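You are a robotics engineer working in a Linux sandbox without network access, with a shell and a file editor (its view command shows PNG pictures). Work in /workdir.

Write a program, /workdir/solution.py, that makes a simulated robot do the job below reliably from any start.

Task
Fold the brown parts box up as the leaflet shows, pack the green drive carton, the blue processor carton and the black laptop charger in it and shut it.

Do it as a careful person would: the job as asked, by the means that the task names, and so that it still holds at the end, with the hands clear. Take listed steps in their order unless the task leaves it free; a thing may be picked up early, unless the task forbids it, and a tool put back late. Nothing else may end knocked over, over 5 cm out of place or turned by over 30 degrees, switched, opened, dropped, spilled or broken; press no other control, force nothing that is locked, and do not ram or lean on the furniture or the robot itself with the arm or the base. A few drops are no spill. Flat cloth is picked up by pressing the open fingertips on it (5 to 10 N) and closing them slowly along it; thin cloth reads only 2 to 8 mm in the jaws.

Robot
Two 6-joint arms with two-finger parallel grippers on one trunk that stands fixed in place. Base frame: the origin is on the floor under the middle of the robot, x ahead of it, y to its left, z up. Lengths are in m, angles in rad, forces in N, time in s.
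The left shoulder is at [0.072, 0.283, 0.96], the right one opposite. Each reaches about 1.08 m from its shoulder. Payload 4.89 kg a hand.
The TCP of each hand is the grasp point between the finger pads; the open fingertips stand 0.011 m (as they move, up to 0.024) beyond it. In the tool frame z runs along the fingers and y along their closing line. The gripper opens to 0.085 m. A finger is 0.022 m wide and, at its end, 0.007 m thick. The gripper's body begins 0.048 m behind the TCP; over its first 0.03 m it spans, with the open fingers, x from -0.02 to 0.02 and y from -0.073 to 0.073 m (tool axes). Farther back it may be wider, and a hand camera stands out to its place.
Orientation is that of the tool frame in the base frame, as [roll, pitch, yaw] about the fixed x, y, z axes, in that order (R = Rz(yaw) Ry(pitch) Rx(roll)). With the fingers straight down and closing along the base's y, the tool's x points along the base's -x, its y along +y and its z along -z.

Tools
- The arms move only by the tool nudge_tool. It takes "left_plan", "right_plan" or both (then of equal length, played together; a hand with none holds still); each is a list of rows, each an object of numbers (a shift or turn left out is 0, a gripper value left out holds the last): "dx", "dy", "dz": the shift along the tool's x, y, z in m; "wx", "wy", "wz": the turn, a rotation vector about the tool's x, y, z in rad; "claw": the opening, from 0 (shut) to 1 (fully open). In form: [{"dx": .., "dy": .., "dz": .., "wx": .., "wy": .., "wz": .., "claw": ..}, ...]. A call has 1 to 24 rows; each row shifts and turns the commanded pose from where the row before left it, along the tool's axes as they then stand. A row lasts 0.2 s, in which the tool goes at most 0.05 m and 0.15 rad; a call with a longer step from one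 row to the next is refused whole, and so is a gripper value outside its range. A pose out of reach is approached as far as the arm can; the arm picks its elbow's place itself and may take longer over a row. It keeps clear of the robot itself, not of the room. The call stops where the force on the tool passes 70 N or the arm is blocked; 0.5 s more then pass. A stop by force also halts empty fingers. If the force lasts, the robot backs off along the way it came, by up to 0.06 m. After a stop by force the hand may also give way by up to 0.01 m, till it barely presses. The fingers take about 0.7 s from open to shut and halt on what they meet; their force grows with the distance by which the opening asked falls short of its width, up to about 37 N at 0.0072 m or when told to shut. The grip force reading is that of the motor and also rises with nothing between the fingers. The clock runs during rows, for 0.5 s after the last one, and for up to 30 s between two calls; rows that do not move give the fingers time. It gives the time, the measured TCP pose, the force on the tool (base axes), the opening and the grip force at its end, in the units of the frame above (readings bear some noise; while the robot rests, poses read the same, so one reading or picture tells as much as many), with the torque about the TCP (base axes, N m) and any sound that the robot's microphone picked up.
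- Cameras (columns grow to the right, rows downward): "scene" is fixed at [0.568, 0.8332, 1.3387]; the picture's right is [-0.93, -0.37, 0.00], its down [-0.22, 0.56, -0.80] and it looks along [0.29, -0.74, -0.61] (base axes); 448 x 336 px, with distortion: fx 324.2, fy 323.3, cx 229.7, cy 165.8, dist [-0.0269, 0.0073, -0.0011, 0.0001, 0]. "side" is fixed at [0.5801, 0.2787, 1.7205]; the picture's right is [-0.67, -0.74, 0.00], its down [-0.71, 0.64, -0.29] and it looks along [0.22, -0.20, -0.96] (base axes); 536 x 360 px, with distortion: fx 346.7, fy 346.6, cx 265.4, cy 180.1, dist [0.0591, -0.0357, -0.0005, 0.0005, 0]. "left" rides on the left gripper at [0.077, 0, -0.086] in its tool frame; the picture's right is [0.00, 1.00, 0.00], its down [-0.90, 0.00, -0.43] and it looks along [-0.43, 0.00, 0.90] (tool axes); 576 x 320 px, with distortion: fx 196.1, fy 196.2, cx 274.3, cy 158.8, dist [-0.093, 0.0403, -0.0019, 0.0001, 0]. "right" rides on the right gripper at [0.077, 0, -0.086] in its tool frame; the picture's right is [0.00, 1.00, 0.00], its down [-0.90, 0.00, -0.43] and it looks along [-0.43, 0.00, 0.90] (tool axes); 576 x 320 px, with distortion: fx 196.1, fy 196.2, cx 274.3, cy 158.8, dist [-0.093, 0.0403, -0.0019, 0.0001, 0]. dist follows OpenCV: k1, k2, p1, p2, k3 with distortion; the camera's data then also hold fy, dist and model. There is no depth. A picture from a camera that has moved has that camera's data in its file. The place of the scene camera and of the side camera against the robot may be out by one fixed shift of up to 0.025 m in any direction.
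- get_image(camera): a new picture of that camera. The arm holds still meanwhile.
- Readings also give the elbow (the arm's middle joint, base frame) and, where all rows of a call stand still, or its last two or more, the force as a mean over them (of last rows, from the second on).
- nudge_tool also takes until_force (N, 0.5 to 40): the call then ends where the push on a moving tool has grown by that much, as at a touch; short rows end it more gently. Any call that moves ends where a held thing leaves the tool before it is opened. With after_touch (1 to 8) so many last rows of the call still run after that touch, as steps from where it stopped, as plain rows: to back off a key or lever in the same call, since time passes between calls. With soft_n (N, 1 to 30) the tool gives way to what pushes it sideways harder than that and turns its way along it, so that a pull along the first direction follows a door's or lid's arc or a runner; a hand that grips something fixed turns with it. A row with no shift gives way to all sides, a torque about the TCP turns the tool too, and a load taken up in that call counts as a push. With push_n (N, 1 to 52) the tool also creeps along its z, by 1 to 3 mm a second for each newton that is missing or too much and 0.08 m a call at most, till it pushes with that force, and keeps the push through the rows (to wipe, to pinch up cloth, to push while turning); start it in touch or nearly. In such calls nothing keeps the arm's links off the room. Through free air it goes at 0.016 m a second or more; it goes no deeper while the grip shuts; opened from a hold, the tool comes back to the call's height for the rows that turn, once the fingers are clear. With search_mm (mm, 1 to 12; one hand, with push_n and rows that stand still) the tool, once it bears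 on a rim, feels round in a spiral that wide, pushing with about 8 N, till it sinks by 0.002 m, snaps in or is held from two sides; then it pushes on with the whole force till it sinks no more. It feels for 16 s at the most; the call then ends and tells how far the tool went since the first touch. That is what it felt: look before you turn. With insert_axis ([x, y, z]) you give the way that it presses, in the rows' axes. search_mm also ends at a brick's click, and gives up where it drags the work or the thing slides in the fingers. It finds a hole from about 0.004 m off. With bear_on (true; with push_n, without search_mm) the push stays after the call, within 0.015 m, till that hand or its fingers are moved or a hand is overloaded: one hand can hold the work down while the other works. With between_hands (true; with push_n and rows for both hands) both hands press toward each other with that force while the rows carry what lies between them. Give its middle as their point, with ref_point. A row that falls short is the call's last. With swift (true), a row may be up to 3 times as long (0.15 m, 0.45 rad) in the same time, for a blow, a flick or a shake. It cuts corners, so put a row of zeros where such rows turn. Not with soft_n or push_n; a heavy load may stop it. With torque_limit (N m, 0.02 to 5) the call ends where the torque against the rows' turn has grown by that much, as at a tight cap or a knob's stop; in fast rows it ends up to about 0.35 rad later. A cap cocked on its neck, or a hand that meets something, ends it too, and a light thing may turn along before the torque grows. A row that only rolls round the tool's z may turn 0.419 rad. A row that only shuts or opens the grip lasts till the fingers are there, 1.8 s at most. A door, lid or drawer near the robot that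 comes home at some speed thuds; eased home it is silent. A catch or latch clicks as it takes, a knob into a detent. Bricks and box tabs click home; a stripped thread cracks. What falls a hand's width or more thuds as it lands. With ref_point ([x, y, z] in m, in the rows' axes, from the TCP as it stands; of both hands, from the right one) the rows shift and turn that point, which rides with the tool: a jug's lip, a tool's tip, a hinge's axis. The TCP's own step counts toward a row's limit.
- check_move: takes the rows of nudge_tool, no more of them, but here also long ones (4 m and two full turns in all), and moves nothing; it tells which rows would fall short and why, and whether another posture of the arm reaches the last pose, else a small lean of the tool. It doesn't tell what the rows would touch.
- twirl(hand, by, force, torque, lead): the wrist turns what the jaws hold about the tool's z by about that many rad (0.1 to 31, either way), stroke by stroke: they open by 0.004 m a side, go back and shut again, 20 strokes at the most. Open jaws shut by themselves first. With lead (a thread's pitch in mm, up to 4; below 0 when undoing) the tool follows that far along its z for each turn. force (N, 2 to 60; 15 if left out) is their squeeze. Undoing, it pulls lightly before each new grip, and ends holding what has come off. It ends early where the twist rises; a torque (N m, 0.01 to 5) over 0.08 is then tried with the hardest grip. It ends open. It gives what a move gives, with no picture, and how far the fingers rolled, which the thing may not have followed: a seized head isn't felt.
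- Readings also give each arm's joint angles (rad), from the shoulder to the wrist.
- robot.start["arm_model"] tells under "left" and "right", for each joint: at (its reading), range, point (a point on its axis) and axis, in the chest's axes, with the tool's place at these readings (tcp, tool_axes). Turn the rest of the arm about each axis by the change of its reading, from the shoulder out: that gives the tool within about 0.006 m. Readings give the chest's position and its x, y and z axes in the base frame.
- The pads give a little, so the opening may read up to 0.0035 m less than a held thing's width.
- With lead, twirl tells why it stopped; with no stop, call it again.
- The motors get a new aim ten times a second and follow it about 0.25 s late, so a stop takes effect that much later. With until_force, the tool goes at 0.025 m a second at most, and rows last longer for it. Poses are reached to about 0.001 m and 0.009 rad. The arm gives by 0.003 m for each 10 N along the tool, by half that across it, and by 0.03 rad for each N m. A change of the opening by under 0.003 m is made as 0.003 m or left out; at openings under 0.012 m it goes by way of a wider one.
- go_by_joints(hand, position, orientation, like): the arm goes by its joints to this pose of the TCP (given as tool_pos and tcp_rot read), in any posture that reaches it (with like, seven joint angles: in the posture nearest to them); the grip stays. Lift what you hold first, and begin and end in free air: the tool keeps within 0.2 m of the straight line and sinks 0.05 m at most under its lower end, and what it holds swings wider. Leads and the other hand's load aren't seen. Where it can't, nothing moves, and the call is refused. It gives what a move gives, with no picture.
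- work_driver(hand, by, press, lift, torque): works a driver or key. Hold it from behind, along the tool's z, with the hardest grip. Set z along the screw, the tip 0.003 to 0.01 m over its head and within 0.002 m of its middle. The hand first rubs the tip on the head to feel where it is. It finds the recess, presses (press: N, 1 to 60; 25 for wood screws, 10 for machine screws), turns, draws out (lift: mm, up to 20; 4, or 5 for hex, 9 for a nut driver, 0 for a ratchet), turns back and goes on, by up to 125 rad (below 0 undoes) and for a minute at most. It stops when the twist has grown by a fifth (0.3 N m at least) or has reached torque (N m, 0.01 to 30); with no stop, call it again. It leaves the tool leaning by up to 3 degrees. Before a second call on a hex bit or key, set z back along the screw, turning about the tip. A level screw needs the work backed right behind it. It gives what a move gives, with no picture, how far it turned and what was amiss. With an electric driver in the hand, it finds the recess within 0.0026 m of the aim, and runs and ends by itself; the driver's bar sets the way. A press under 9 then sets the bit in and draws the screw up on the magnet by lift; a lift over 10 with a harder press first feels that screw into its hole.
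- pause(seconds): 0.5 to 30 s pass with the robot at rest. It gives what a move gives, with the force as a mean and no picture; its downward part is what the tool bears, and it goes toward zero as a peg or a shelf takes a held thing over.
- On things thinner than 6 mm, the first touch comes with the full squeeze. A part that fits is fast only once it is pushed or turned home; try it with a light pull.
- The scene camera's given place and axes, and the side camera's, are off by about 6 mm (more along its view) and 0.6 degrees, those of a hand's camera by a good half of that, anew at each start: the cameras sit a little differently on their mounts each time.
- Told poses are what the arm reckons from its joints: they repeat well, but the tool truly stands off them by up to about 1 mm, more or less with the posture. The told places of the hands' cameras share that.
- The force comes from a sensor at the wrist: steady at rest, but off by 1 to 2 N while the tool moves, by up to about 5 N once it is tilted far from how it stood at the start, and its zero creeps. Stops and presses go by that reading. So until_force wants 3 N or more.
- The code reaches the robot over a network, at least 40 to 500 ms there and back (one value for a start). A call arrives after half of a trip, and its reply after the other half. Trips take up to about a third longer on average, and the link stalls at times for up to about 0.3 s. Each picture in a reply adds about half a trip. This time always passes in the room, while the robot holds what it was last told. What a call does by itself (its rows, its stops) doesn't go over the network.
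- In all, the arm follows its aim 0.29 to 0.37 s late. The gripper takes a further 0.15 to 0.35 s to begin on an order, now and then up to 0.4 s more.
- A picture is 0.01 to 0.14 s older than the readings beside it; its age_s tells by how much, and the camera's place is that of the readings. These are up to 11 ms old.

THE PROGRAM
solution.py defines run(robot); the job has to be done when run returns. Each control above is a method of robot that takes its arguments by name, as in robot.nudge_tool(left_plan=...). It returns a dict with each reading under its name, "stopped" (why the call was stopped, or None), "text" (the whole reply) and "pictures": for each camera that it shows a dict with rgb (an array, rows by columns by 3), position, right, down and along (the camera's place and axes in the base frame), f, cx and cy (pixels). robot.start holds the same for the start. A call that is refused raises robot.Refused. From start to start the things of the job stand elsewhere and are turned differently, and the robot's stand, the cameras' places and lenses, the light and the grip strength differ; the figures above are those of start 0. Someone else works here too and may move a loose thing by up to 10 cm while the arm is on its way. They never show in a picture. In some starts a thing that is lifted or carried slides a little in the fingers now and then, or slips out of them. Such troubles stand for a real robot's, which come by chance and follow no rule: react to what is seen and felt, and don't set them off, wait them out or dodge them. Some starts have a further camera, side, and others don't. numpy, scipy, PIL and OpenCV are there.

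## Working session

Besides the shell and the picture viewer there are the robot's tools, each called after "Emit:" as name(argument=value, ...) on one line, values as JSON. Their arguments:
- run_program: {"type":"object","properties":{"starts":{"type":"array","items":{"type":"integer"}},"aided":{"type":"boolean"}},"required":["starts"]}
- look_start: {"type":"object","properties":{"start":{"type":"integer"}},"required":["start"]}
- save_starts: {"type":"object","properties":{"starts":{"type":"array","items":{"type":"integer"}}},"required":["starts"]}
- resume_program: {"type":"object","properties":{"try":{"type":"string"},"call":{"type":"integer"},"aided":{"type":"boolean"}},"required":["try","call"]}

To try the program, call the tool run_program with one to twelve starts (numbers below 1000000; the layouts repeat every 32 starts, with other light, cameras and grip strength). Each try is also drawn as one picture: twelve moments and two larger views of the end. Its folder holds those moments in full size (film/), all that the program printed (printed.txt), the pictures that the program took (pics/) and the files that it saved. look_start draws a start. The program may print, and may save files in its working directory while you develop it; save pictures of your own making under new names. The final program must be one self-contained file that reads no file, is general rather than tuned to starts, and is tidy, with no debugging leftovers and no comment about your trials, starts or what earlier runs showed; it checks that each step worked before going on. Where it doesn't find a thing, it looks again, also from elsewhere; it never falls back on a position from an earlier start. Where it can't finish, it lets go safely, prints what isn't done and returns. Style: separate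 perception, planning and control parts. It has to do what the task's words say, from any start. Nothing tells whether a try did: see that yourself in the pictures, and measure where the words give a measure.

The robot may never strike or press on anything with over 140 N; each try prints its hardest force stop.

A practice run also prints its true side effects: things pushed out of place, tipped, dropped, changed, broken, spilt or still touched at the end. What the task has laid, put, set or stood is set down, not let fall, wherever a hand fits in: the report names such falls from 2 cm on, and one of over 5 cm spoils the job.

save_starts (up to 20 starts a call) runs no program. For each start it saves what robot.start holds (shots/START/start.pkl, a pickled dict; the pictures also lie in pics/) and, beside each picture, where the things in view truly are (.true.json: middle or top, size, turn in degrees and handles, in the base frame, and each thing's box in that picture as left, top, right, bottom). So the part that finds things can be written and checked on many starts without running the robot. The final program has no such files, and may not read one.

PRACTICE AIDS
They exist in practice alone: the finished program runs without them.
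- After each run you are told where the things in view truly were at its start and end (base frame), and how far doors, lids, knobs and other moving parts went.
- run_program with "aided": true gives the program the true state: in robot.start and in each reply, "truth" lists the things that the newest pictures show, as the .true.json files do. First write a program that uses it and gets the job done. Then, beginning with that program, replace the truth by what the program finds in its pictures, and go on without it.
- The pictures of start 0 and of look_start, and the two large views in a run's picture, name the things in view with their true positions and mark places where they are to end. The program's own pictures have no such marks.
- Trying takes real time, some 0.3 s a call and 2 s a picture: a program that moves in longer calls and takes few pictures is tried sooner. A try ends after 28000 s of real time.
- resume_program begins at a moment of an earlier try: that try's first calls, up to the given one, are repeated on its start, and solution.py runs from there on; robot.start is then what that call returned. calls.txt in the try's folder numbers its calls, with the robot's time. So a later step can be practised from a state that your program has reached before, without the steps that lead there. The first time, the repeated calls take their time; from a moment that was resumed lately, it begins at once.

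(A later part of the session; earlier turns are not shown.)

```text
truly, parts that move: large fan rotor turns from 0 (shut) to 360 (open) degrees: 0 at the start, 0 to 0 on the way, 0 at the end; brown parts box left side turns from 90 (shut) to 0 (open) degrees: 0 at the start, -2.7 to 151.4 on the way, 90.4 at the end; brown parts box left back ear turns from 90 (shut) to 0 (open) degrees: 0 at the start, -47.5 to 164.3 on the way, 88.1 at the end; brown parts box left front ear turns from 90 (shut) to 0 (open) degrees: -0 at the start, -47.6 to 160.9 on the way, 89.6 at the end; small fan rotor turns from 0 (shut) to 360 (open) degrees: 0 at the start, 0 to 0 on the way, 0 at the end; brown parts box left lid wing turns from 90 (shut) to 0 (open) degrees: 0 at the start, -4.9 to 149.5 on the way, 89.3 at the end; brown parts box back wall turns from 90 (shut) to 0 (open) degrees: -0 at the start, -0 to 90.5 on the way, 90.5 at the end; brown parts box front wall turns from 90 (shut) to 0 (open) degrees: -0 at the start, -0 to 90.6 on the way, 89.5 at the end
The box is folded, packed and shut.

start 848953: the program ran to its end; ended at 1033 s after 367 calls; force stops 0; side effects: none; picture: runs/052_start848953/film.png
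truly, at the start (base frame, m): brown parts box middle [0.796, 0.127, 0.741], turned 25.0 degrees; green drive carton middle [0.966, -0.112, 0.749], turned -86.0 degrees; brown parts box inside top [0.796, 0.128, 0.743], turned 25.0 degrees; blue processor carton middle [0.753, -0.178, 0.75], turned -54.0 degrees; black laptop charger middle [0.884, -0.171, 0.753], turned -21.0 degrees; brown parts box lid middle [0.712, 0.307, 0.741], turned to 0.0 degrees (shut 90.0, open 0.0); brown parts box left lid wing middle [0.614, 0.265, 0.741], turned to 0.0 degrees (shut 90.0, open 0.0); brown parts box back wall middle [0.753, 0.219, 0.741], turned to -0.0 degrees (shut 90.0, open 0.0); brown parts box lid flap middle [0.673, 0.391, 0.741], turned to 0.0 degrees (shut 90.0, open 0.0); brown parts box left back ear middle [0.647, 0.17, 0.741], turned to 0.0 degrees (shut 90.0, open 0.0); brown parts box right lid wing middle [0.807, 0.355, 0.741], turned to 0.0 degrees (shut 90.0, open 0.0); brown parts box right back ear middle [0.859, 0.268, 0.741], turned to 0.0 degrees (shut 90.0, open 0.0); dirty fan middle [0.66, 0.51, 0.752], turned -90.0 degrees; brown parts box left side middle [0.69, 0.077, 0.741], turned to 0.0 degrees (shut 90.0, open 0.0); brown parts box right side middle [0.902, 0.176, 0.741], turned to 0.0 degrees (shut 90.0, open 0.0); ribbed parts rest middle [0.825, 0.5, 0.746], turned -90.0 degrees
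truly, at the end (base frame, m): brown parts box middle [0.687, 0.095, 0.741], turned 0.0 degrees; green drive carton middle [0.645, 0.097, 0.752], turned -90.0 degrees; blue processor carton middle [0.715, 0.127, 0.753], turned 0.0 degrees; black laptop charger middle [0.715, 0.068, 0.756], turned 0.0 degrees; brown parts box wall top middle [0.686, 0.022, 0.793], turned to 80.7 degrees (shut 90.0, open 0.0); brown parts box lid flap middle [0.687, 0.03, 0.773], turned to 87.7 degrees (shut 90.0, open 0.0); brown parts box front wall middle [0.686, 0.018, 0.767], turned to 89.5 degrees (shut 90.0, open 0.0); brown parts box inner wall middle [0.686, 0.025, 0.768], turned to 98.4 degrees (shut 90.0, open 0.0); brown parts box lid middle [0.687, 0.102, 0.793], turned to 91.9 degrees (shut 90.0, open 0.0); brown parts box right front ear middle [0.748, 0.022, 0.767], turned to 89.6 degrees (shut 90.0, open 0.0); brown parts box left front ear middle [0.625, 0.022, 0.767], turned to 89.6 degrees (shut 90.0, open 0.0); brown parts box right lid wing middle [0.774, 0.099, 0.774], turned to 88.7 degrees (shut 90.0, open 0.0); brown parts box left lid wing middle [0.599, 0.099, 0.774], turned to 88.8 degrees (shut 90.0, open 0.0); brown parts box right side middle [0.778, 0.095, 0.767], turned to 90.6 degrees (shut 90.0, open 0.0); brown parts box left side middle [0.595, 0.095, 0.767], turned to 90.7 degrees (shut 90.0, open 0.0); brown parts box back wall middle [0.687, 0.173, 0.767], turned to 87.5 degrees (shut 90.0, open 0.0)
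truly, parts that move: brown parts box lid turns from 90 (shut) to 0 (open) degrees: 0 at the start, -0.6 to 92.2 on the way, 91.9 at the end; brown parts box left lid wing turns from 90 (shut) to 0 (open) degrees: 0 at the start, -4.8 to 148.6 on the way, 88.8 at the end; brown parts box back wall turns from 90 (shut) to 0 (open) degrees: -0 at the start, -0.1 to 90.5 on the way, 87.5 at the end; brown parts box lid flap turns from 90 (shut) to 0 (open) degrees: 0 at the start, 0 to 136.5 on the way, 87.7 at the end; brown parts box left back ear turns from 90 (shut) to 0 (open) degrees: 0 at the start, -45 to 165.3 on the way, 89.8 at the end; brown parts box right lid wing turns from 90 (shut) to 0 (open) degrees: 0 at the start, 0 to 148.3 on the way, 88.7 at the end; brown parts box right back ear turns from 90 (shut) to 0 (open) degrees: 0 at the start, -49 to 166.3 on the way, 90.8 at the end; brown parts box left side turns from 90 (shut) to 0 (open) degrees: 0 at the start, -2.3 to 150.8 on the way, 90.7 at the end
Trying again, as the thing slipped out of the fingers.
Trying again, as the thing slipped out of the fingers.
The box is folded, packed and shut.

start 837716: the program ran to its end; ended at 875 s after 351 calls; force stops 0; side effects: none; picture: runs/052_start837716/film.png
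truly, at the start (base frame, m): brown parts box middle [0.764, 0.114, 0.741], turned 17.0 degrees; green drive carton middle [0.689, -0.139, 0.749], turned 159.0 degrees; brown parts box inside top [0.764, 0.115, 0.743], turned 17.0 degrees; blue processor carton middle [0.908, -0.082, 0.75], turned 29.0 degrees; black laptop charger middle [0.904, -0.159, 0.753], turned 3.0 degrees; large fan rotor middle [0.91, -0.38, 0.961], turned to 0.0 degrees (shut 0.0, open 360.0); large case fan middle [0.91, -0.38, 0.96], turned -90.0 degrees; brown parts box left lid wing middle [0.604, 0.277, 0.741], turned to 0.0 degrees (shut 90.0, open 0.0); brown parts box lid middle [0.707, 0.305, 0.741], turned to 0.0 degrees (shut 90.0, open 0.0); small fan rotor middle [0.91, -0.52, 0.961], turned to 0.0 degrees (shut 0.0, open 360.0); small case fan middle [0.91, -0.52, 0.96], turned -90.0 degrees; brown parts box left back ear middle [0.623, 0.177, 0.741], turned to 0.0 degrees (shut 90.0, open 0.0); brown parts box back wall middle [0.735, 0.212, 0.741], turned to -0.0 degrees (shut 90.0, open 0.0); brown parts box lid flap middle [0.68, 0.393, 0.741], turned to 0.0 degrees (shut 90.0, open 0.0); brown parts box right lid wing middle [0.808, 0.338, 0.741], turned to 0.0 degrees (shut 90.0, open 0.0); brown parts box left side middle [0.652, 0.08, 0.741], turned to 0.0 degrees (shut 90.0, open 0.0)
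truly, at the end (base frame, m): brown parts box middle [0.685, 0.113, 0.741], turned 0.0 degrees; green drive carton middle [0.642, 0.116, 0.752], turned -90.0 degrees; brown parts box inside top [0.685, 0.115, 0.743], turned 0.0 degrees; blue processor carton middle [0.713, 0.146, 0.753], turned 90.0 degrees; black laptop charger middle [0.712, 0.083, 0.756], turned 179.0 degrees; brown parts box wall top middle [0.685, 0.04, 0.793], turned to 81.1 degrees (shut 90.0, open 0.0); brown parts box lid flap middle [0.685, 0.048, 0.772], turned to 87.4 degrees (shut 90.0, open 0.0); brown parts box front wall middle [0.685, 0.036, 0.767], turned to 89.5 degrees (shut 90.0, open 0.0); brown parts box inner wall middle [0.685, 0.043, 0.768], turned to 98.0 degrees (shut 90.0, open 0.0); brown parts box lid middle [0.685, 0.12, 0.793], turned to 92.3 degrees (shut 90.0, open 0.0); brown parts box left front ear middle [0.623, 0.04, 0.767], turned to 89.6 degrees (shut 90.0, open 0.0); brown parts box right front ear middle [0.747, 0.04, 0.767], turned to 89.6 degrees (shut 90.0, open 0.0); brown parts box left lid wing middle [0.597, 0.117, 0.773], turned to 89.0 degrees (shut 90.0, open 0.0); brown parts box right lid wing middle [0.772, 0.117, 0.773], turned to 88.5 degrees (shut 90.0, open 0.0); brown parts box left side middle [0.593, 0.113, 0.767], turned to 90.5 degrees (shut 90.0, open 0.0); brown parts box right side middle [0.776, 0.113, 0.767], turned to 90.6 degrees (shut 90.0, open 0.0)
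truly, parts that move: large fan rotor turns from 0 (shut) to 360 (open) degrees: 0 at the start, 0 to 0 on the way, 0 at the end; brown parts box left lid wing turns from 90 (shut) to 0 (open) degrees: 0 at the start, -3.4 to 149.1 on the way, 89 at the end; brown parts box lid turns from 90 (shut) to 0 (open) degrees: 0 at the start, -0.9 to 92.5 on the way, 92.3 at the end; small fan rotor turns from 0 (shut) to 360 (open) degrees: 0 at the start, 0 to 0 on the way, 0 at the end; brown parts box left back ear turns from 90 (shut) to 0 (open) degrees: 0 at the start, -47.9 to 170.7 on the way, 91.8 at the end; brown parts box back wall turns from 90 (shut) to 0 (open) degrees: -0 at the start, -0.1 to 90.5 on the way, 90.4 at the end; brown parts box lid flap turns from 90 (shut) to 0 (open) degrees: 0 at the start, 0 to 136.3 on the way, 87.4 at the end; brown parts box right lid wing turns from 90 (shut) to 0 (open) degrees: 0 at the start, 0 to 148.1 on the way, 88.5 at the end
The box is folded, packed and shut.

start 296417: the program ran to its end; ended at 878 s after 348 calls; force stops 0; side effects: none; picture: runs/052_start296417/film.png
truly, at the start (base frame, m): brown parts box middle [0.744, 0.273, 0.741], turned -20.0 degrees; green drive carton middle [0.823, -0.026, 0.749], turned 39.0 degrees; brown parts box inside top [0.745, 0.275, 0.743], turned -20.0 degrees; blue processor carton middle [0.633, 0.035, 0.75], turned -87.0 degrees; black laptop charger middle [0.95, -0.028, 0.753], turned 105.0 degrees; brown parts box left back ear middle [0.668, 0.408, 0.741], turned to 0.0 degrees (shut 90.0, open 0.0); brown parts box left side middle [0.634, 0.313, 0.741], turned to 0.0 degrees (shut 90.0, open 0.0); brown parts box left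 lid wing middle [0.712, 0.5, 0.741], turned to 0.0 degrees (shut 90.0, open 0.0); brown parts box back wall middle [0.779, 0.369, 0.741], turned to -0.0 degrees (shut 90.0, open 0.0); brown parts box lid middle [0.811, 0.461, 0.741], turned to 0.0 degrees (shut 90.0, open 0.0); brown parts box left front ear middle [0.599, 0.216, 0.741], turned to -0.0 degrees (shut 90.0, open 0.0); brown parts box front wall middle [0.71, 0.177, 0.741], turned to -0.0 degrees (shut 90.0, open 0.0); dirty fan middle [0.66, 0.66, 0.752], turned -90.0 degrees; brown parts box lid flap middle [0.842, 0.548, 0.741], turned to 0.0 degrees (shut 90.0, open 0.0); brown parts box right back ear middle [0.889, 0.329, 0.741], turned to 0.0 degrees (shut 90.0, open 0.0); brown parts box wall top middle [0.7, 0.15, 0.741], turned to -0.0 degrees (shut 90.0, open 0.0)
truly, at the end (base frame, m): brown parts box middle [0.686, 0.203, 0.741], turned 0.0 degrees; green drive carton middle [0.645, 0.205, 0.752], turned 91.0 degrees; brown parts box inside top [0.686, 0.205, 0.743], turned 0.0 degrees; blue processor carton middle [0.715, 0.237, 0.753], turned -90.0 degrees; black laptop charger middle [0.715, 0.176, 0.756], turned -180.0 degrees; brown parts box wall top middle [0.686, 0.129, 0.793], turned to 81.8 degrees (shut 90.0, open 0.0); brown parts box lid flap middle [0.686, 0.138, 0.772], turned to 87.5 degrees (shut 90.0, open 0.0); brown parts box front wall middle [0.686, 0.126, 0.767], turned to 89.5 degrees (shut 90.0, open 0.0); brown parts box inner wall middle [0.686, 0.133, 0.768], turned to 97.4 degrees (shut 90.0, open 0.0); brown parts box lid middle [0.686, 0.21, 0.793], turned to 92.2 degrees (shut 90.0, open 0.0); brown parts box right front ear middle [0.748, 0.13, 0.767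], turned to 89.6 degrees (shut 90.0, open 0.0); brown parts box left front ear middle [0.624, 0.129, 0.767], turned to 89.6 degrees (shut 90.0, open 0.0); brown parts box right lid wing middle [0.773, 0.207, 0.773], turned to 88.7 degrees (shut 90.0, open 0.0); brown parts box left lid wing middle [0.599, 0.207, 0.773], turned to 90.0 degrees (shut 90.0, open 0.0); brown parts box right side middle [0.777, 0.203, 0.767], turned to 90.5 degrees (shut 90.0, open 0.0); brown parts box left side middle [0.595, 0.203, 0.767], turned to 90.4 degrees (shut 90.0, open 0.0)
truly, parts that move: brown parts box left back ear turns from 90 (shut) to 0 (open) degrees: 0 at the start, -51 to 164.5 on the way, 88.5 at the end; brown parts box left side turns from 90 (shut) to 0 (open) degrees: 0 at the start, -2 to 152.4 on the way, 90.4 at the end; brown parts box left lid wing turns from 90 (shut) to 0 (open) degrees: 0 at the start, -4.4 to 150.6 on the way, 90 at the end; brown parts box back wall turns from 90 (shut) to 0 (open) degrees: -0 at the start, -0.1 to 90.5 on the way, 90.2 at the end; brown parts box lid turns from 90 (shut) to 0 (open) degrees: 0 at the start, -0.8 to 92.2 on the way, 92.2 at the end; brown parts box left front ear turns from 90 (shut) to 0 (open) degrees: -0 at the start, -51.1 to 161.2 on the way, 89.6 at the end; brown parts box front wall turns from 90 (shut) to 0 (open) degrees: -0 at the start, -0 to 90.6 on the way, 89.5 at the end; brown parts box lid flap turns from 90 (shut) to 0 (open) degrees: 0 at the start, 0 to 136.2 on the way, 87.5 at the end
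The box is folded, packed and shut.

start 20912: the program ran to its end; ended at 797 s after 315 calls; force stops 0; side effects: none; picture: runs/052_start20912/film.png
truly, at the start (base frame, m): brown parts box middle [0.819, 0.166, 0.741], turned 8.0 degrees; green drive carton middle [0.723, -0.124, 0.749], turned -11.0 degrees; brown parts box inside top [0.819, 0.168, 0.743], turned 8.0 degrees; blue processor carton middle [0.714, -0.035, 0.75], turned 77.0 degrees; black laptop charger middle [0.899, -0.094, 0.753], turned 152.0 degrees; brown parts box left lid wing middle [0.687, 0.353, 0.741], turned to 0.0 degrees (shut 90.0, open 0.0); brown parts box left back ear middle [0.69, 0.252, 0.741], turned to 0.0 degrees (shut 90.0, open 0.0); brown parts box lid middle [0.793, 0.364, 0.741], turned to 0.0 degrees (shut 90.0, open 0.0); brown parts box lid flap middle [0.781, 0.456, 0.741], turned to 0.0 degrees (shut 90.0, open 0.0); brown parts box back wall middle [0.806, 0.268, 0.741], turned to -0.0 degrees (shut 90.0, open 0.0); dirty fan middle [0.66, 0.56, 0.752], turned -90.0 degrees; brown parts box left side middle [0.703, 0.151, 0.741], turned to 0.0 degrees (shut 90.0, open 0.0); large fan rotor middle [0.91, -0.38, 0.961], turned to 0.0 degrees (shut 0.0, open 360.0); large case fan middle [0.91, -0.38, 0.96], turned -90.0 degrees; brown parts box right lid wing middle [0.898, 0.381, 0.741], turned to 0.0 degrees (shut 90.0, open 0.0); ribbed parts rest middle [0.825, 0.55, 0.746], turned -90.0 degrees
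truly, at the end (base frame, m): brown parts box middle [0.687, 0.133, 0.741], turned 0.0 degrees; green drive carton middle [0.647, 0.135, 0.752], turned 90.0 degrees; brown parts box inside top [0.687, 0.135, 0.743], turned 0.0 degrees; blue processor carton middle [0.716, 0.167, 0.753], turned 90.0 degrees; black laptop charger middle [0.716, 0.105, 0.756], turned 179.0 degrees; brown parts box wall top middle [0.687, 0.059, 0.793], turned to 80.2 degrees (shut 90.0, open 0.0); brown parts box lid flap middle [0.687, 0.068, 0.773], turned to 87.6 degrees (shut 90.0, open 0.0); brown parts box front wall middle [0.687, 0.056, 0.767], turned to 89.5 degrees (shut 90.0, open 0.0); brown parts box inner wall middle [0.687, 0.063, 0.769], turned to 98.9 degrees (shut 90.0, open 0.0); brown parts box lid middle [0.687, 0.14, 0.793], turned to 92.0 degrees (shut 90.0, open 0.0); brown parts box right front ear middle [0.749, 0.059, 0.767], turned to 89.6 degrees (shut 90.0, open 0.0); brown parts box left front ear middle [0.625, 0.06, 0.767], turned to 89.6 degrees (shut 90.0, open 0.0); brown parts box right lid wing middle [0.775, 0.137, 0.774], turned to 88.1 degrees (shut 90.0, open 0.0); brown parts box left lid wing middle [0.599, 0.137, 0.774], turned to 88.2 degrees (shut 90.0, open 0.0); brown parts box right side middle [0.778, 0.133, 0.767], turned to 90.6 degrees (shut 90.0, open 0.0); brown parts box left side middle [0.596, 0.133, 0.767], turned to 90.2 degrees (shut 90.0, open 0.0)
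truly, parts that move: brown parts box left lid wing turns from 90 (shut) to 0 (open) degrees: 0 at the start, -4.1 to 147.5 on the way, 88.2 at the end; brown parts box left back ear turns from 90 (shut) to 0 (open) degrees: 0 at the start, -45.7 to 165.3 on the way, 89.1 at the end; brown parts box lid turns from 90 (shut) to 0 (open) degrees: 0 at the start, -0.8 to 92.2 on the way, 92 at the end; brown parts box lid flap turns from 90 (shut) to 0 (open) degrees: 0 at the start, 0 to 137.2 on the way, 87.6 at the end; brown parts box back wall turns from 90 (shut) to 0 (open) degrees: -0 at the start, -0 to 90.5 on the way, 90.4 at the end; brown parts box left side turns from 90 (shut) to 0 (open) degrees: 0 at the start, -2.6 to 151 on the way, 90.2 at the end; large fan rotor turns from 0 (shut) to 360 (open) degrees: 0 at the start, 0 to 0 on the way, 0 at the end; brown parts box right lid wing turns from 90 (shut) to 0 (open) degrees: 0 at the start, 0 to 146.5 on the way, 88.1 at the end
The box is folded, packed and shut.

start 747738: the program ran to its end; ended at 779 s after 302 calls; force stops 0; side effects: none; picture: runs/052_start747738/film.png
truly, at the start (base frame, m): brown parts box middle [0.765, 0.128, 0.741], turned -13.0 degrees; green drive carton middle [0.825, -0.147, 0.749], turned 141.0 degrees; brown parts box inside top [0.765, 0.13, 0.743], turned -13.0 degrees; blue processor carton middle [0.699, -0.105, 0.75], turned 30.0 degrees; black laptop charger middle [0.995, -0.103, 0.753], turned -61.0 degrees; brown parts box left lid wing middle [0.706, 0.349, 0.741], turned to 0.0 degrees (shut 90.0, open 0.0); brown parts box left back ear middle [0.674, 0.253, 0.741], turned to 0.0 degrees (shut 90.0, open 0.0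); brown parts box lid middle [0.809, 0.322, 0.741], turned to 0.0 degrees (shut 90.0, open 0.0); brown parts box lid flap middle [0.83, 0.412, 0.741], turned to 0.0 degrees (shut 90.0, open 0.0); brown parts box back wall middle [0.788, 0.228, 0.741], turned to -0.0 degrees (shut 90.0, open 0.0); dirty fan middle [0.71, 0.56, 0.752], turned -90.0 degrees; brown parts box left side middle [0.651, 0.154, 0.741], turned to -0.0 degrees (shut 90.0, open 0.0); brown parts box right lid wing middle [0.914, 0.302, 0.741], turned to 0.0 degrees (shut 90.0, open 0.0); knurled thumb nut middle [0.805, 0.685, 0.841], turned -90.0 degrees; ribbed parts rest middle [0.875, 0.55, 0.746], turned -90.0 degrees; brown parts box right back ear middle [0.902, 0.201, 0.741], turned to 0.0 degrees (shut 90.0, open 0.0)
truly, at the end (base frame, m): brown parts box middle [0.737, 0.111, 0.741], turned 0.0 degrees; green drive carton middle [0.696, 0.112, 0.752], turned 90.0 degrees; brown parts box inside top [0.737, 0.113, 0.743], turned 0.0 degrees; blue processor carton middle [0.767, 0.143, 0.753], turned 90.0 degrees; black laptop charger middle [0.767, 0.083, 0.756], turned 0.0 degrees; brown parts box wall top middle [0.737, 0.038, 0.793], turned to 82.6 degrees (shut 90.0, open 0.0); brown parts box lid flap middle [0.737, 0.046, 0.773], turned to 87.6 degrees (shut 90.0, open 0.0); brown parts box front wall middle [0.737, 0.035, 0.767], turned to 89.5 degrees (shut 90.0, open 0.0); brown parts box inner wall middle [0.737, 0.042, 0.768], turned to 96.5 degrees (shut 90.0, open 0.0); brown parts box lid middle [0.737, 0.118, 0.793], turned to 92.0 degrees (shut 90.0, open 0.0); brown parts box right front ear middle [0.798, 0.038, 0.767], turned to 89.6 degrees (shut 90.0, open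 0.0); brown parts box left front ear middle [0.675, 0.038, 0.766], turned to 89.6 degrees (shut 90.0, open 0.0); brown parts box left lid wing middle [0.65, 0.115, 0.774], turned to 89.6 degrees (shut 90.0, open 0.0); brown parts box right lid wing middle [0.824, 0.115, 0.774], turned to 88.1 degrees (shut 90.0, open 0.0); brown parts box left side middle [0.646, 0.112, 0.767], turned to 91.1 degrees (shut 90.0, open 0.0); brown parts box right side middle [0.828, 0.111, 0.767], turned to 90.5 degrees (shut 90.0, open 0.0)
truly, parts that move: brown parts box left lid wing turns from 90 (shut) to 0 (open) degrees: 0 at the start, -5.4 to 150 on the way, 89.6 at the end; brown parts box left back ear turns from 90 (shut) to 0 (open) degrees: 0 at the start, -45.9 to 166.8 on the way, 91.7 at the end; brown parts box lid turns from 90 (shut) to 0 (open) degrees: 0 at the start, -0.8 to 92.2 on the way, 92 at the end; brown parts box lid flap turns from 90 (shut) to 0 (open) degrees: 0 at the start, 0 to 136.7 on the way, 87.6 at the end; brown parts box back wall turns from 90 (shut) to 0 (open) degrees: -0 at the start, -0 to 90.5 on the way, 90.5 at the end; brown parts box left side turns from 90 (shut) to 0 (open) degrees: -0 at the start, -2.5 to 151 on the way, 91.1 at the end; brown parts box right lid wing turns from 90 (shut) to 0 (open) degrees: 0 at the start, 0 to 145.8 on the way, 88.1 at the end; brown parts box right back ear turns from 90 (shut) to 0 (open) degrees: 0 at the start, -45.6 to 167.9 on the way, 90.4 at the end
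The box is folded, packed and shut.

start 680158: the program ran to its end; ended at 817 s after 308 calls; force stops 0; side effects: none; picture: runs/052_start680158/film.png
truly, at the start (base frame, m): brown parts box middle [0.792, 0.102, 0.741], turned -1.0 degrees; green drive carton middle [0.836, -0.16, 0.749], turned 72.0 degrees; brown parts box inside top [0.792, 0.104, 0.743], turned -1.0 degrees; blue processor carton middle [0.716, -0.152, 0.75], turned 17.0 degrees; black laptop charger middle [0.962, -0.099, 0.753], turned 86.0 degrees; brown parts box left back ear middle [0.678, 0.207, 0.741], turned to 0.0 degrees (shut 90.0, open 0.0); brown parts box left lid wing middle [0.691, 0.308, 0.741], turned to 0.0 degrees (shut 90.0, open 0.0); brown parts box left side middle [0.675, 0.106, 0.741], turned to 0.0 degrees (shut 90.0, open 0.0); brown parts box back wall middle [0.795, 0.205, 0.741], turned to -0.0 degrees (shut 90.0, open 0.0); brown parts box lid middle [0.797, 0.302, 0.741], turned to 0.0 degrees (shut 90.0, open 0.0); brown parts box lid flap middle [0.799, 0.394, 0.741], turned to 0.0 degrees (shut 90.0, open 0.0); brown parts box left front ear middle [0.672, 0.003, 0.741], turned to -0.0 degrees (shut 90.0, open 0.0); brown parts box right lid wing middle [0.904, 0.302, 0.741], turned to 0.0 degrees (shut 90.0, open 0.0); brown parts box right back ear middle [0.911, 0.201, 0.741], turned to 0.0 degrees (shut 90.0, open 0.0); large fan rotor middle [0.96, -0.38, 0.961], turned to 0.0 degrees (shut 0.0, open 360.0); large case fan middle [0.96, -0.38, 0.96], turned -90.0 degrees
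truly, at the end (base frame, m): brown parts box middle [0.736, 0.113, 0.741], turned 0.0 degrees; green drive carton middle [0.694, 0.116, 0.752], turned -89.0 degrees; brown parts box inside top [0.736, 0.115, 0.743], turned 0.0 degrees; blue processor carton middle [0.764, 0.147, 0.753], turned 90.0 degrees; black laptop charger middle [0.764, 0.085, 0.756], turned -180.0 degrees; brown parts box wall top middle [0.736, 0.04, 0.793], turned to 82.7 degrees (shut 90.0, open 0.0); brown parts box lid flap middle [0.736, 0.048, 0.772], turned to 87.5 degrees (shut 90.0, open 0.0); brown parts box front wall middle [0.736, 0.037, 0.767], turned to 89.5 degrees (shut 90.0, open 0.0); brown parts box inner wall middle [0.736, 0.044, 0.768], turned to 96.5 degrees (shut 90.0, open 0.0); brown parts box lid middle [0.736, 0.121, 0.793], turned to 92.2 degrees (shut 90.0, open 0.0); brown parts box right front ear middle [0.797, 0.04, 0.766], turned to 89.6 degrees (shut 90.0, open 0.0); brown parts box left front ear middle [0.674, 0.04, 0.767], turned to 89.6 degrees (shut 90.0, open 0.0); brown parts box right lid wing middle [0.823, 0.117, 0.773], turned to 88.7 degrees (shut 90.0, open 0.0); brown parts box left lid wing middle [0.648, 0.117, 0.773], turned to 88.6 degrees (shut 90.0, open 0.0); brown parts box right side middle [0.826, 0.113, 0.767], turned to 91.3 degrees (shut 90.0, open 0.0); brown parts box left side middle [0.644, 0.113, 0.767], turned to 90.5 degrees (shut 90.0, open 0.0)
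truly, parts that move: brown parts box left back ear turns from 90 (shut) to 0 (open) degrees: 0 at the start, -44.7 to 166.6 on the way, 89.6 at the end; brown parts box left lid wing turns from 90 (shut) to 0 (open) degrees: 0 at the start, -3.8 to 148.3 on the way, 88.6 at the end; brown parts box left side turns from 90 (shut) to 0 (open) degrees: 0 at the start, -2.3 to 150.7 on the way, 90.5 at the end; brown parts box back wall turns from 90 (shut) to 0 (open) degrees: -0 at the start, -0.1 to 90.5 on the way, 90.5 at the end; brown parts box lid turns from 90 (shut) to 0 (open) degrees: 0 at the start, -0.8 to 92.2 on the way, 92.2 at the end; brown parts box lid flap turns from 90 (shut) to 0 (open) degrees: 0 at the start, 0 to 135.7 on the way, 87.5 at the end; brown parts box left front ear turns from 90 (shut) to 0 (open) degrees: -0 at the start, -44.8 to 162.5 on the way, 89.6 at the end; brown parts box right lid wing turns from 90 (shut) to 0 (open) degrees: 0 at the start, 0 to 148.4 on the way, 88.7 at the end
The box is folded, packed and shut.

start 740882: the program ran to its end; ended at 836 s after 316 calls; force stops 0; side effects: none; picture: runs/052_start740882/film.png
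truly, at the start (base frame, m): brown parts box middle [0.778, 0.172, 0.741], turned -31.0 degrees; green drive carton middle [0.78, -0.154, 0.749], turned -140.0 degrees; brown parts box inside top [0.778, 0.173, 0.743], turned -31.0 degrees; blue processor carton middle [0.66, -0.046, 0.75], turned -159.0 degrees; black laptop charger middle [0.962, -0.059, 0.753], turned 168.0 degrees; large fan rotor middle [0.91, -0.38, 0.961], turned to 0.0 degrees (shut 0.0, open 360.0); large case fan middle [0.91, -0.38, 0.96], turned -90.0 degrees; brown parts box left side middle [0.677, 0.231, 0.741], turned to 0.0 degrees (shut 90.0, open 0.0); small fan rotor middle [0.91, -0.52, 0.961], turned to 0.0 degrees (shut 0.0, open 360.0); small case fan middle [0.91, -0.52, 0.96], turned -90.0 degrees; brown parts box left front ear middle [0.625, 0.143, 0.741], turned to -0.0 degrees (shut 90.0, open 0.0); brown parts box left back ear middle [0.729, 0.319, 0.741], turned to 0.0 degrees (shut 90.0, open 0.0); brown parts box front wall middle [0.725, 0.084, 0.741], turned to -0.0 degrees (shut 90.0, open 0.0); brown parts box wall top middle [0.711, 0.059, 0.741], turned to -0.0 degrees (shut 90.0, open 0.0); brown parts box inner wall middle [0.696, 0.034, 0.741], turned to -0.0 degrees (shut 90.0, open 0.0); brown parts box left lid wing middle [0.789, 0.4, 0.741], turned to 0.0 degrees (shut 90.0, open 0.0)
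truly, at the end (base frame, m): brown parts box middle [0.687, 0.121, 0.741], turned 0.0 degrees; green drive carton middle [0.646, 0.123, 0.752], turned -90.0 degrees; brown parts box inside top [0.687, 0.123, 0.743], turned 0.0 degrees; blue processor carton middle [0.716, 0.153, 0.753], turned -90.0 degrees; black laptop charger middle [0.715, 0.093, 0.756], turned 179.0 degrees; brown parts box wall top middle [0.687, 0.048, 0.793], turned to 80.8 degrees (shut 90.0, open 0.0); brown parts box lid flap middle [0.687, 0.056, 0.773], turned to 87.7 degrees (shut 90.0, open 0.0); brown parts box front wall middle [0.687, 0.044, 0.767], turned to 89.5 degrees (shut 90.0, open 0.0); brown parts box inner wall middle [0.687, 0.052, 0.768], turned to 98.3 degrees (shut 90.0, open 0.0); brown parts box lid middle [0.687, 0.128, 0.793], turned to 91.9 degrees (shut 90.0, open 0.0); brown parts box right front ear middle [0.749, 0.047, 0.767], turned to 89.6 degrees (shut 90.0, open 0.0); brown parts box left front ear middle [0.625, 0.048, 0.767], turned to 89.6 degrees (shut 90.0, open 0.0); brown parts box right lid wing middle [0.775, 0.124, 0.774], turned to 88.1 degrees (shut 90.0, open 0.0); brown parts box left lid wing middle [0.6, 0.126, 0.774], turned to 89.1 degrees (shut 90.0, open 0.0); brown parts box right side middle [0.778, 0.121, 0.767], turned to 90.6 degrees (shut 90.0, open 0.0); brown parts box left side middle [0.596, 0.122, 0.767], turned to 90.6 degrees (shut 90.0, open 0.0)
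truly, parts that move: large fan rotor turns from 0 (shut) to 360 (open) degrees: 0 at the start, 0 to 0 on the way, 0 at the end; brown parts box left side turns from 90 (shut) to 0 (open) degrees: 0 at the start, -3 to 151 on the way, 90.6 at the end; small fan rotor turns from 0 (shut) to 360 (open) degrees: 0 at the start, 0 to 0 on the way, 0 at the end; brown parts box left front ear turns from 90 (shut) to 0 (open) degrees: -0 at the start, -46.1 to 162.8 on the way, 89.6 at the end; brown parts box left back ear turns from 90 (shut) to 0 (open) degrees: 0 at the start, -46.1 to 164.6 on the way, 88.5 at the end; brown parts box front wall turns from 90 (shut) to 0 (open) degrees: -0 at the start, -0 to 90.6 on the way, 89.5 at the end; brown parts box wall top turns from 90 (shut) to 0 (open) degrees: -0 at the start, -0 to 98.7 on the way, 80.8 at the end; brown parts box inner wall turns from 90 (shut) to 0 (open) degrees: -0 at the start, -0 to 110.3 on the way, 98.3 at the end
The box is folded, packed and shut.

start 4324: the program ran to its end; ended at 874 s after 326 calls; force stops 0; side effects: none; picture: runs/052_start4324/film.png
truly, at the start (base frame, m): brown parts box middle [0.762, 0.123, 0.741], turned 16.0 degrees; green drive carton middle [0.718, -0.146, 0.749], turned 74.0 degrees; brown parts box inside top [0.761, 0.124, 0.743], turned 16.0 degrees; blue processor carton middle [0.632, -0.133, 0.75], turned 86.0 degrees; black laptop charger middle [0.902, -0.141, 0.753], turned -174.0 degrees; brown parts box left back ear middle [0.62, 0.187, 0.741], turned to 0.0 degrees (shut 90.0, open 0.0); brown parts box left lid wing middle [0.602, 0.287, 0.741], turned to 0.0 degrees (shut 90.0, open 0.0); brown parts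 box left side middle [0.649, 0.09, 0.741], turned to 0.0 degrees (shut 90.0, open 0.0); brown parts box back wall middle [0.733, 0.221, 0.741], turned to -0.0 degrees (shut 90.0, open 0.0); brown parts box lid middle [0.705, 0.314, 0.741], turned to 0.0 degrees (shut 90.0, open 0.0); brown parts box lid flap middle [0.679, 0.403, 0.741], turned to 0.0 degrees (shut 90.0, open 0.0); large fan rotor middle [0.91, -0.38, 0.961], turned to 0.0 degrees (shut 0.0, open 360.0); large case fan middle [0.91, -0.38, 0.96], turned -90.0 degrees; brown parts box left front ear middle [0.678, -0.009, 0.741], turned to -0.0 degrees (shut 90.0, open 0.0); brown parts box right lid wing middle [0.806, 0.347, 0.741], turned to 0.0 degrees (shut 90.0, open 0.0); brown parts box right back ear middle [0.845, 0.253, 0.741], turned to 0.0 degrees (shut 90.0, open 0.0)
truly, at the end (base frame, m): brown parts box middle [0.686, 0.111, 0.741], turned 0.0 degrees; green drive carton middle [0.644, 0.113, 0.752], turned 90.0 degrees; brown parts box inside top [0.686, 0.113, 0.743], turned 0.0 degrees; blue processor carton middle [0.714, 0.145, 0.753], turned 90.0 degrees; black laptop charger middle [0.713, 0.082, 0.756], turned 0.0 degrees; brown parts box wall top middle [0.686, 0.038, 0.793], turned to 81.0 degrees (shut 90.0, open 0.0); brown parts box lid flap middle [0.686, 0.046, 0.773], turned to 87.6 degrees (shut 90.0, open 0.0); brown parts box front wall middle [0.686, 0.034, 0.767], turned to 89.5 degrees (shut 90.0, open 0.0); brown parts box inner wall middle [0.686, 0.042, 0.768], turned to 98.1 degrees (shut 90.0, open 0.0); brown parts box lid middle [0.686, 0.118, 0.793], turned to 92.0 degrees (shut 90.0, open 0.0); brown parts box left front ear middle [0.624, 0.038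, 0.767], turned to 89.6 degrees (shut 90.0, open 0.0); brown parts box right front ear middle [0.748, 0.038, 0.767], turned to 89.6 degrees (shut 90.0, open 0.0); brown parts box left lid wing middle [0.598, 0.115, 0.774], turned to 88.7 degrees (shut 90.0, open 0.0); brown parts box right lid wing middle [0.773, 0.115, 0.774], turned to 89.3 degrees (shut 90.0, open 0.0); brown parts box left side middle [0.595, 0.112, 0.767], turned to 90.4 degrees (shut 90.0, open 0.0); brown parts box right side middle [0.777, 0.111, 0.767], turned to 90.4 degrees (shut 90.0, open 0.0)
truly, parts that move: brown parts box left back ear turns from 90 (shut) to 0 (open) degrees: 0 at the start, -45.8 to 167.6 on the way, 91.2 at the end; brown parts box left lid wing turns from 90 (shut) to 0 (open) degrees: 0 at the start, -4 to 148.5 on the way, 88.7 at the end; brown parts box left side turns from 90 (shut) to 0 (open) degrees: 0 at the start, -1.5 to 151 on the way, 90.4 at the end; brown parts box back wall turns from 90 (shut) to 0 (open) degrees: -0 at the start, -0.1 to 90.5 on the way, 90.4 at the end; brown parts box lid turns from 90 (shut) to 0 (open) degrees: 0 at the start, -0.7 to 92.2 on the way, 92 at the end; brown parts box lid flap turns from 90 (shut) to 0 (open) degrees: 0 at the start, 0 to 136.2 on the way, 87.6 at the end; large fan rotor turns from 0 (shut) to 360 (open) degrees: 0 at the start, 0 to 0 on the way, 0 at the end; brown parts box left front ear turns from 90 (shut) to 0 (open) degrees: -0 at the start, -45.8 to 162.8 on the way, 89.6 at the end
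The box is folded, packed and shut.
```

```bash
cd /workdir; ls runs/052_start524159/ runs/052_start524159/film; cat runs/052_start524159/printed.txt | tail -20; wc -l dev/src/*.py
```

```text
runs/052_start524159/:
calls.txt
film
film.png
pics
printed.txt
solution.py

runs/052_start524159/film:
00_0s.png
01_27s.png
02_64s.png
03_94s.png
04_135s.png
05_207s.png
06_269s.png
07_376s.png
08_468s.png
09_591s.png
10_813s.png
11_907s.png
Trying again, as the lid's wings catch on the walls.
Trying again, as the lid's wings catch on the walls.
Stopped, as the lid's wings catch on the walls. Not done: shut the lid.
   210 dev/src/1_shapes.py
   505 dev/src/2_perception.py
   494 dev/src/3_planning.py
   177 dev/src/4_control.py
   639 dev/src/5_job.py
  2025 total
```

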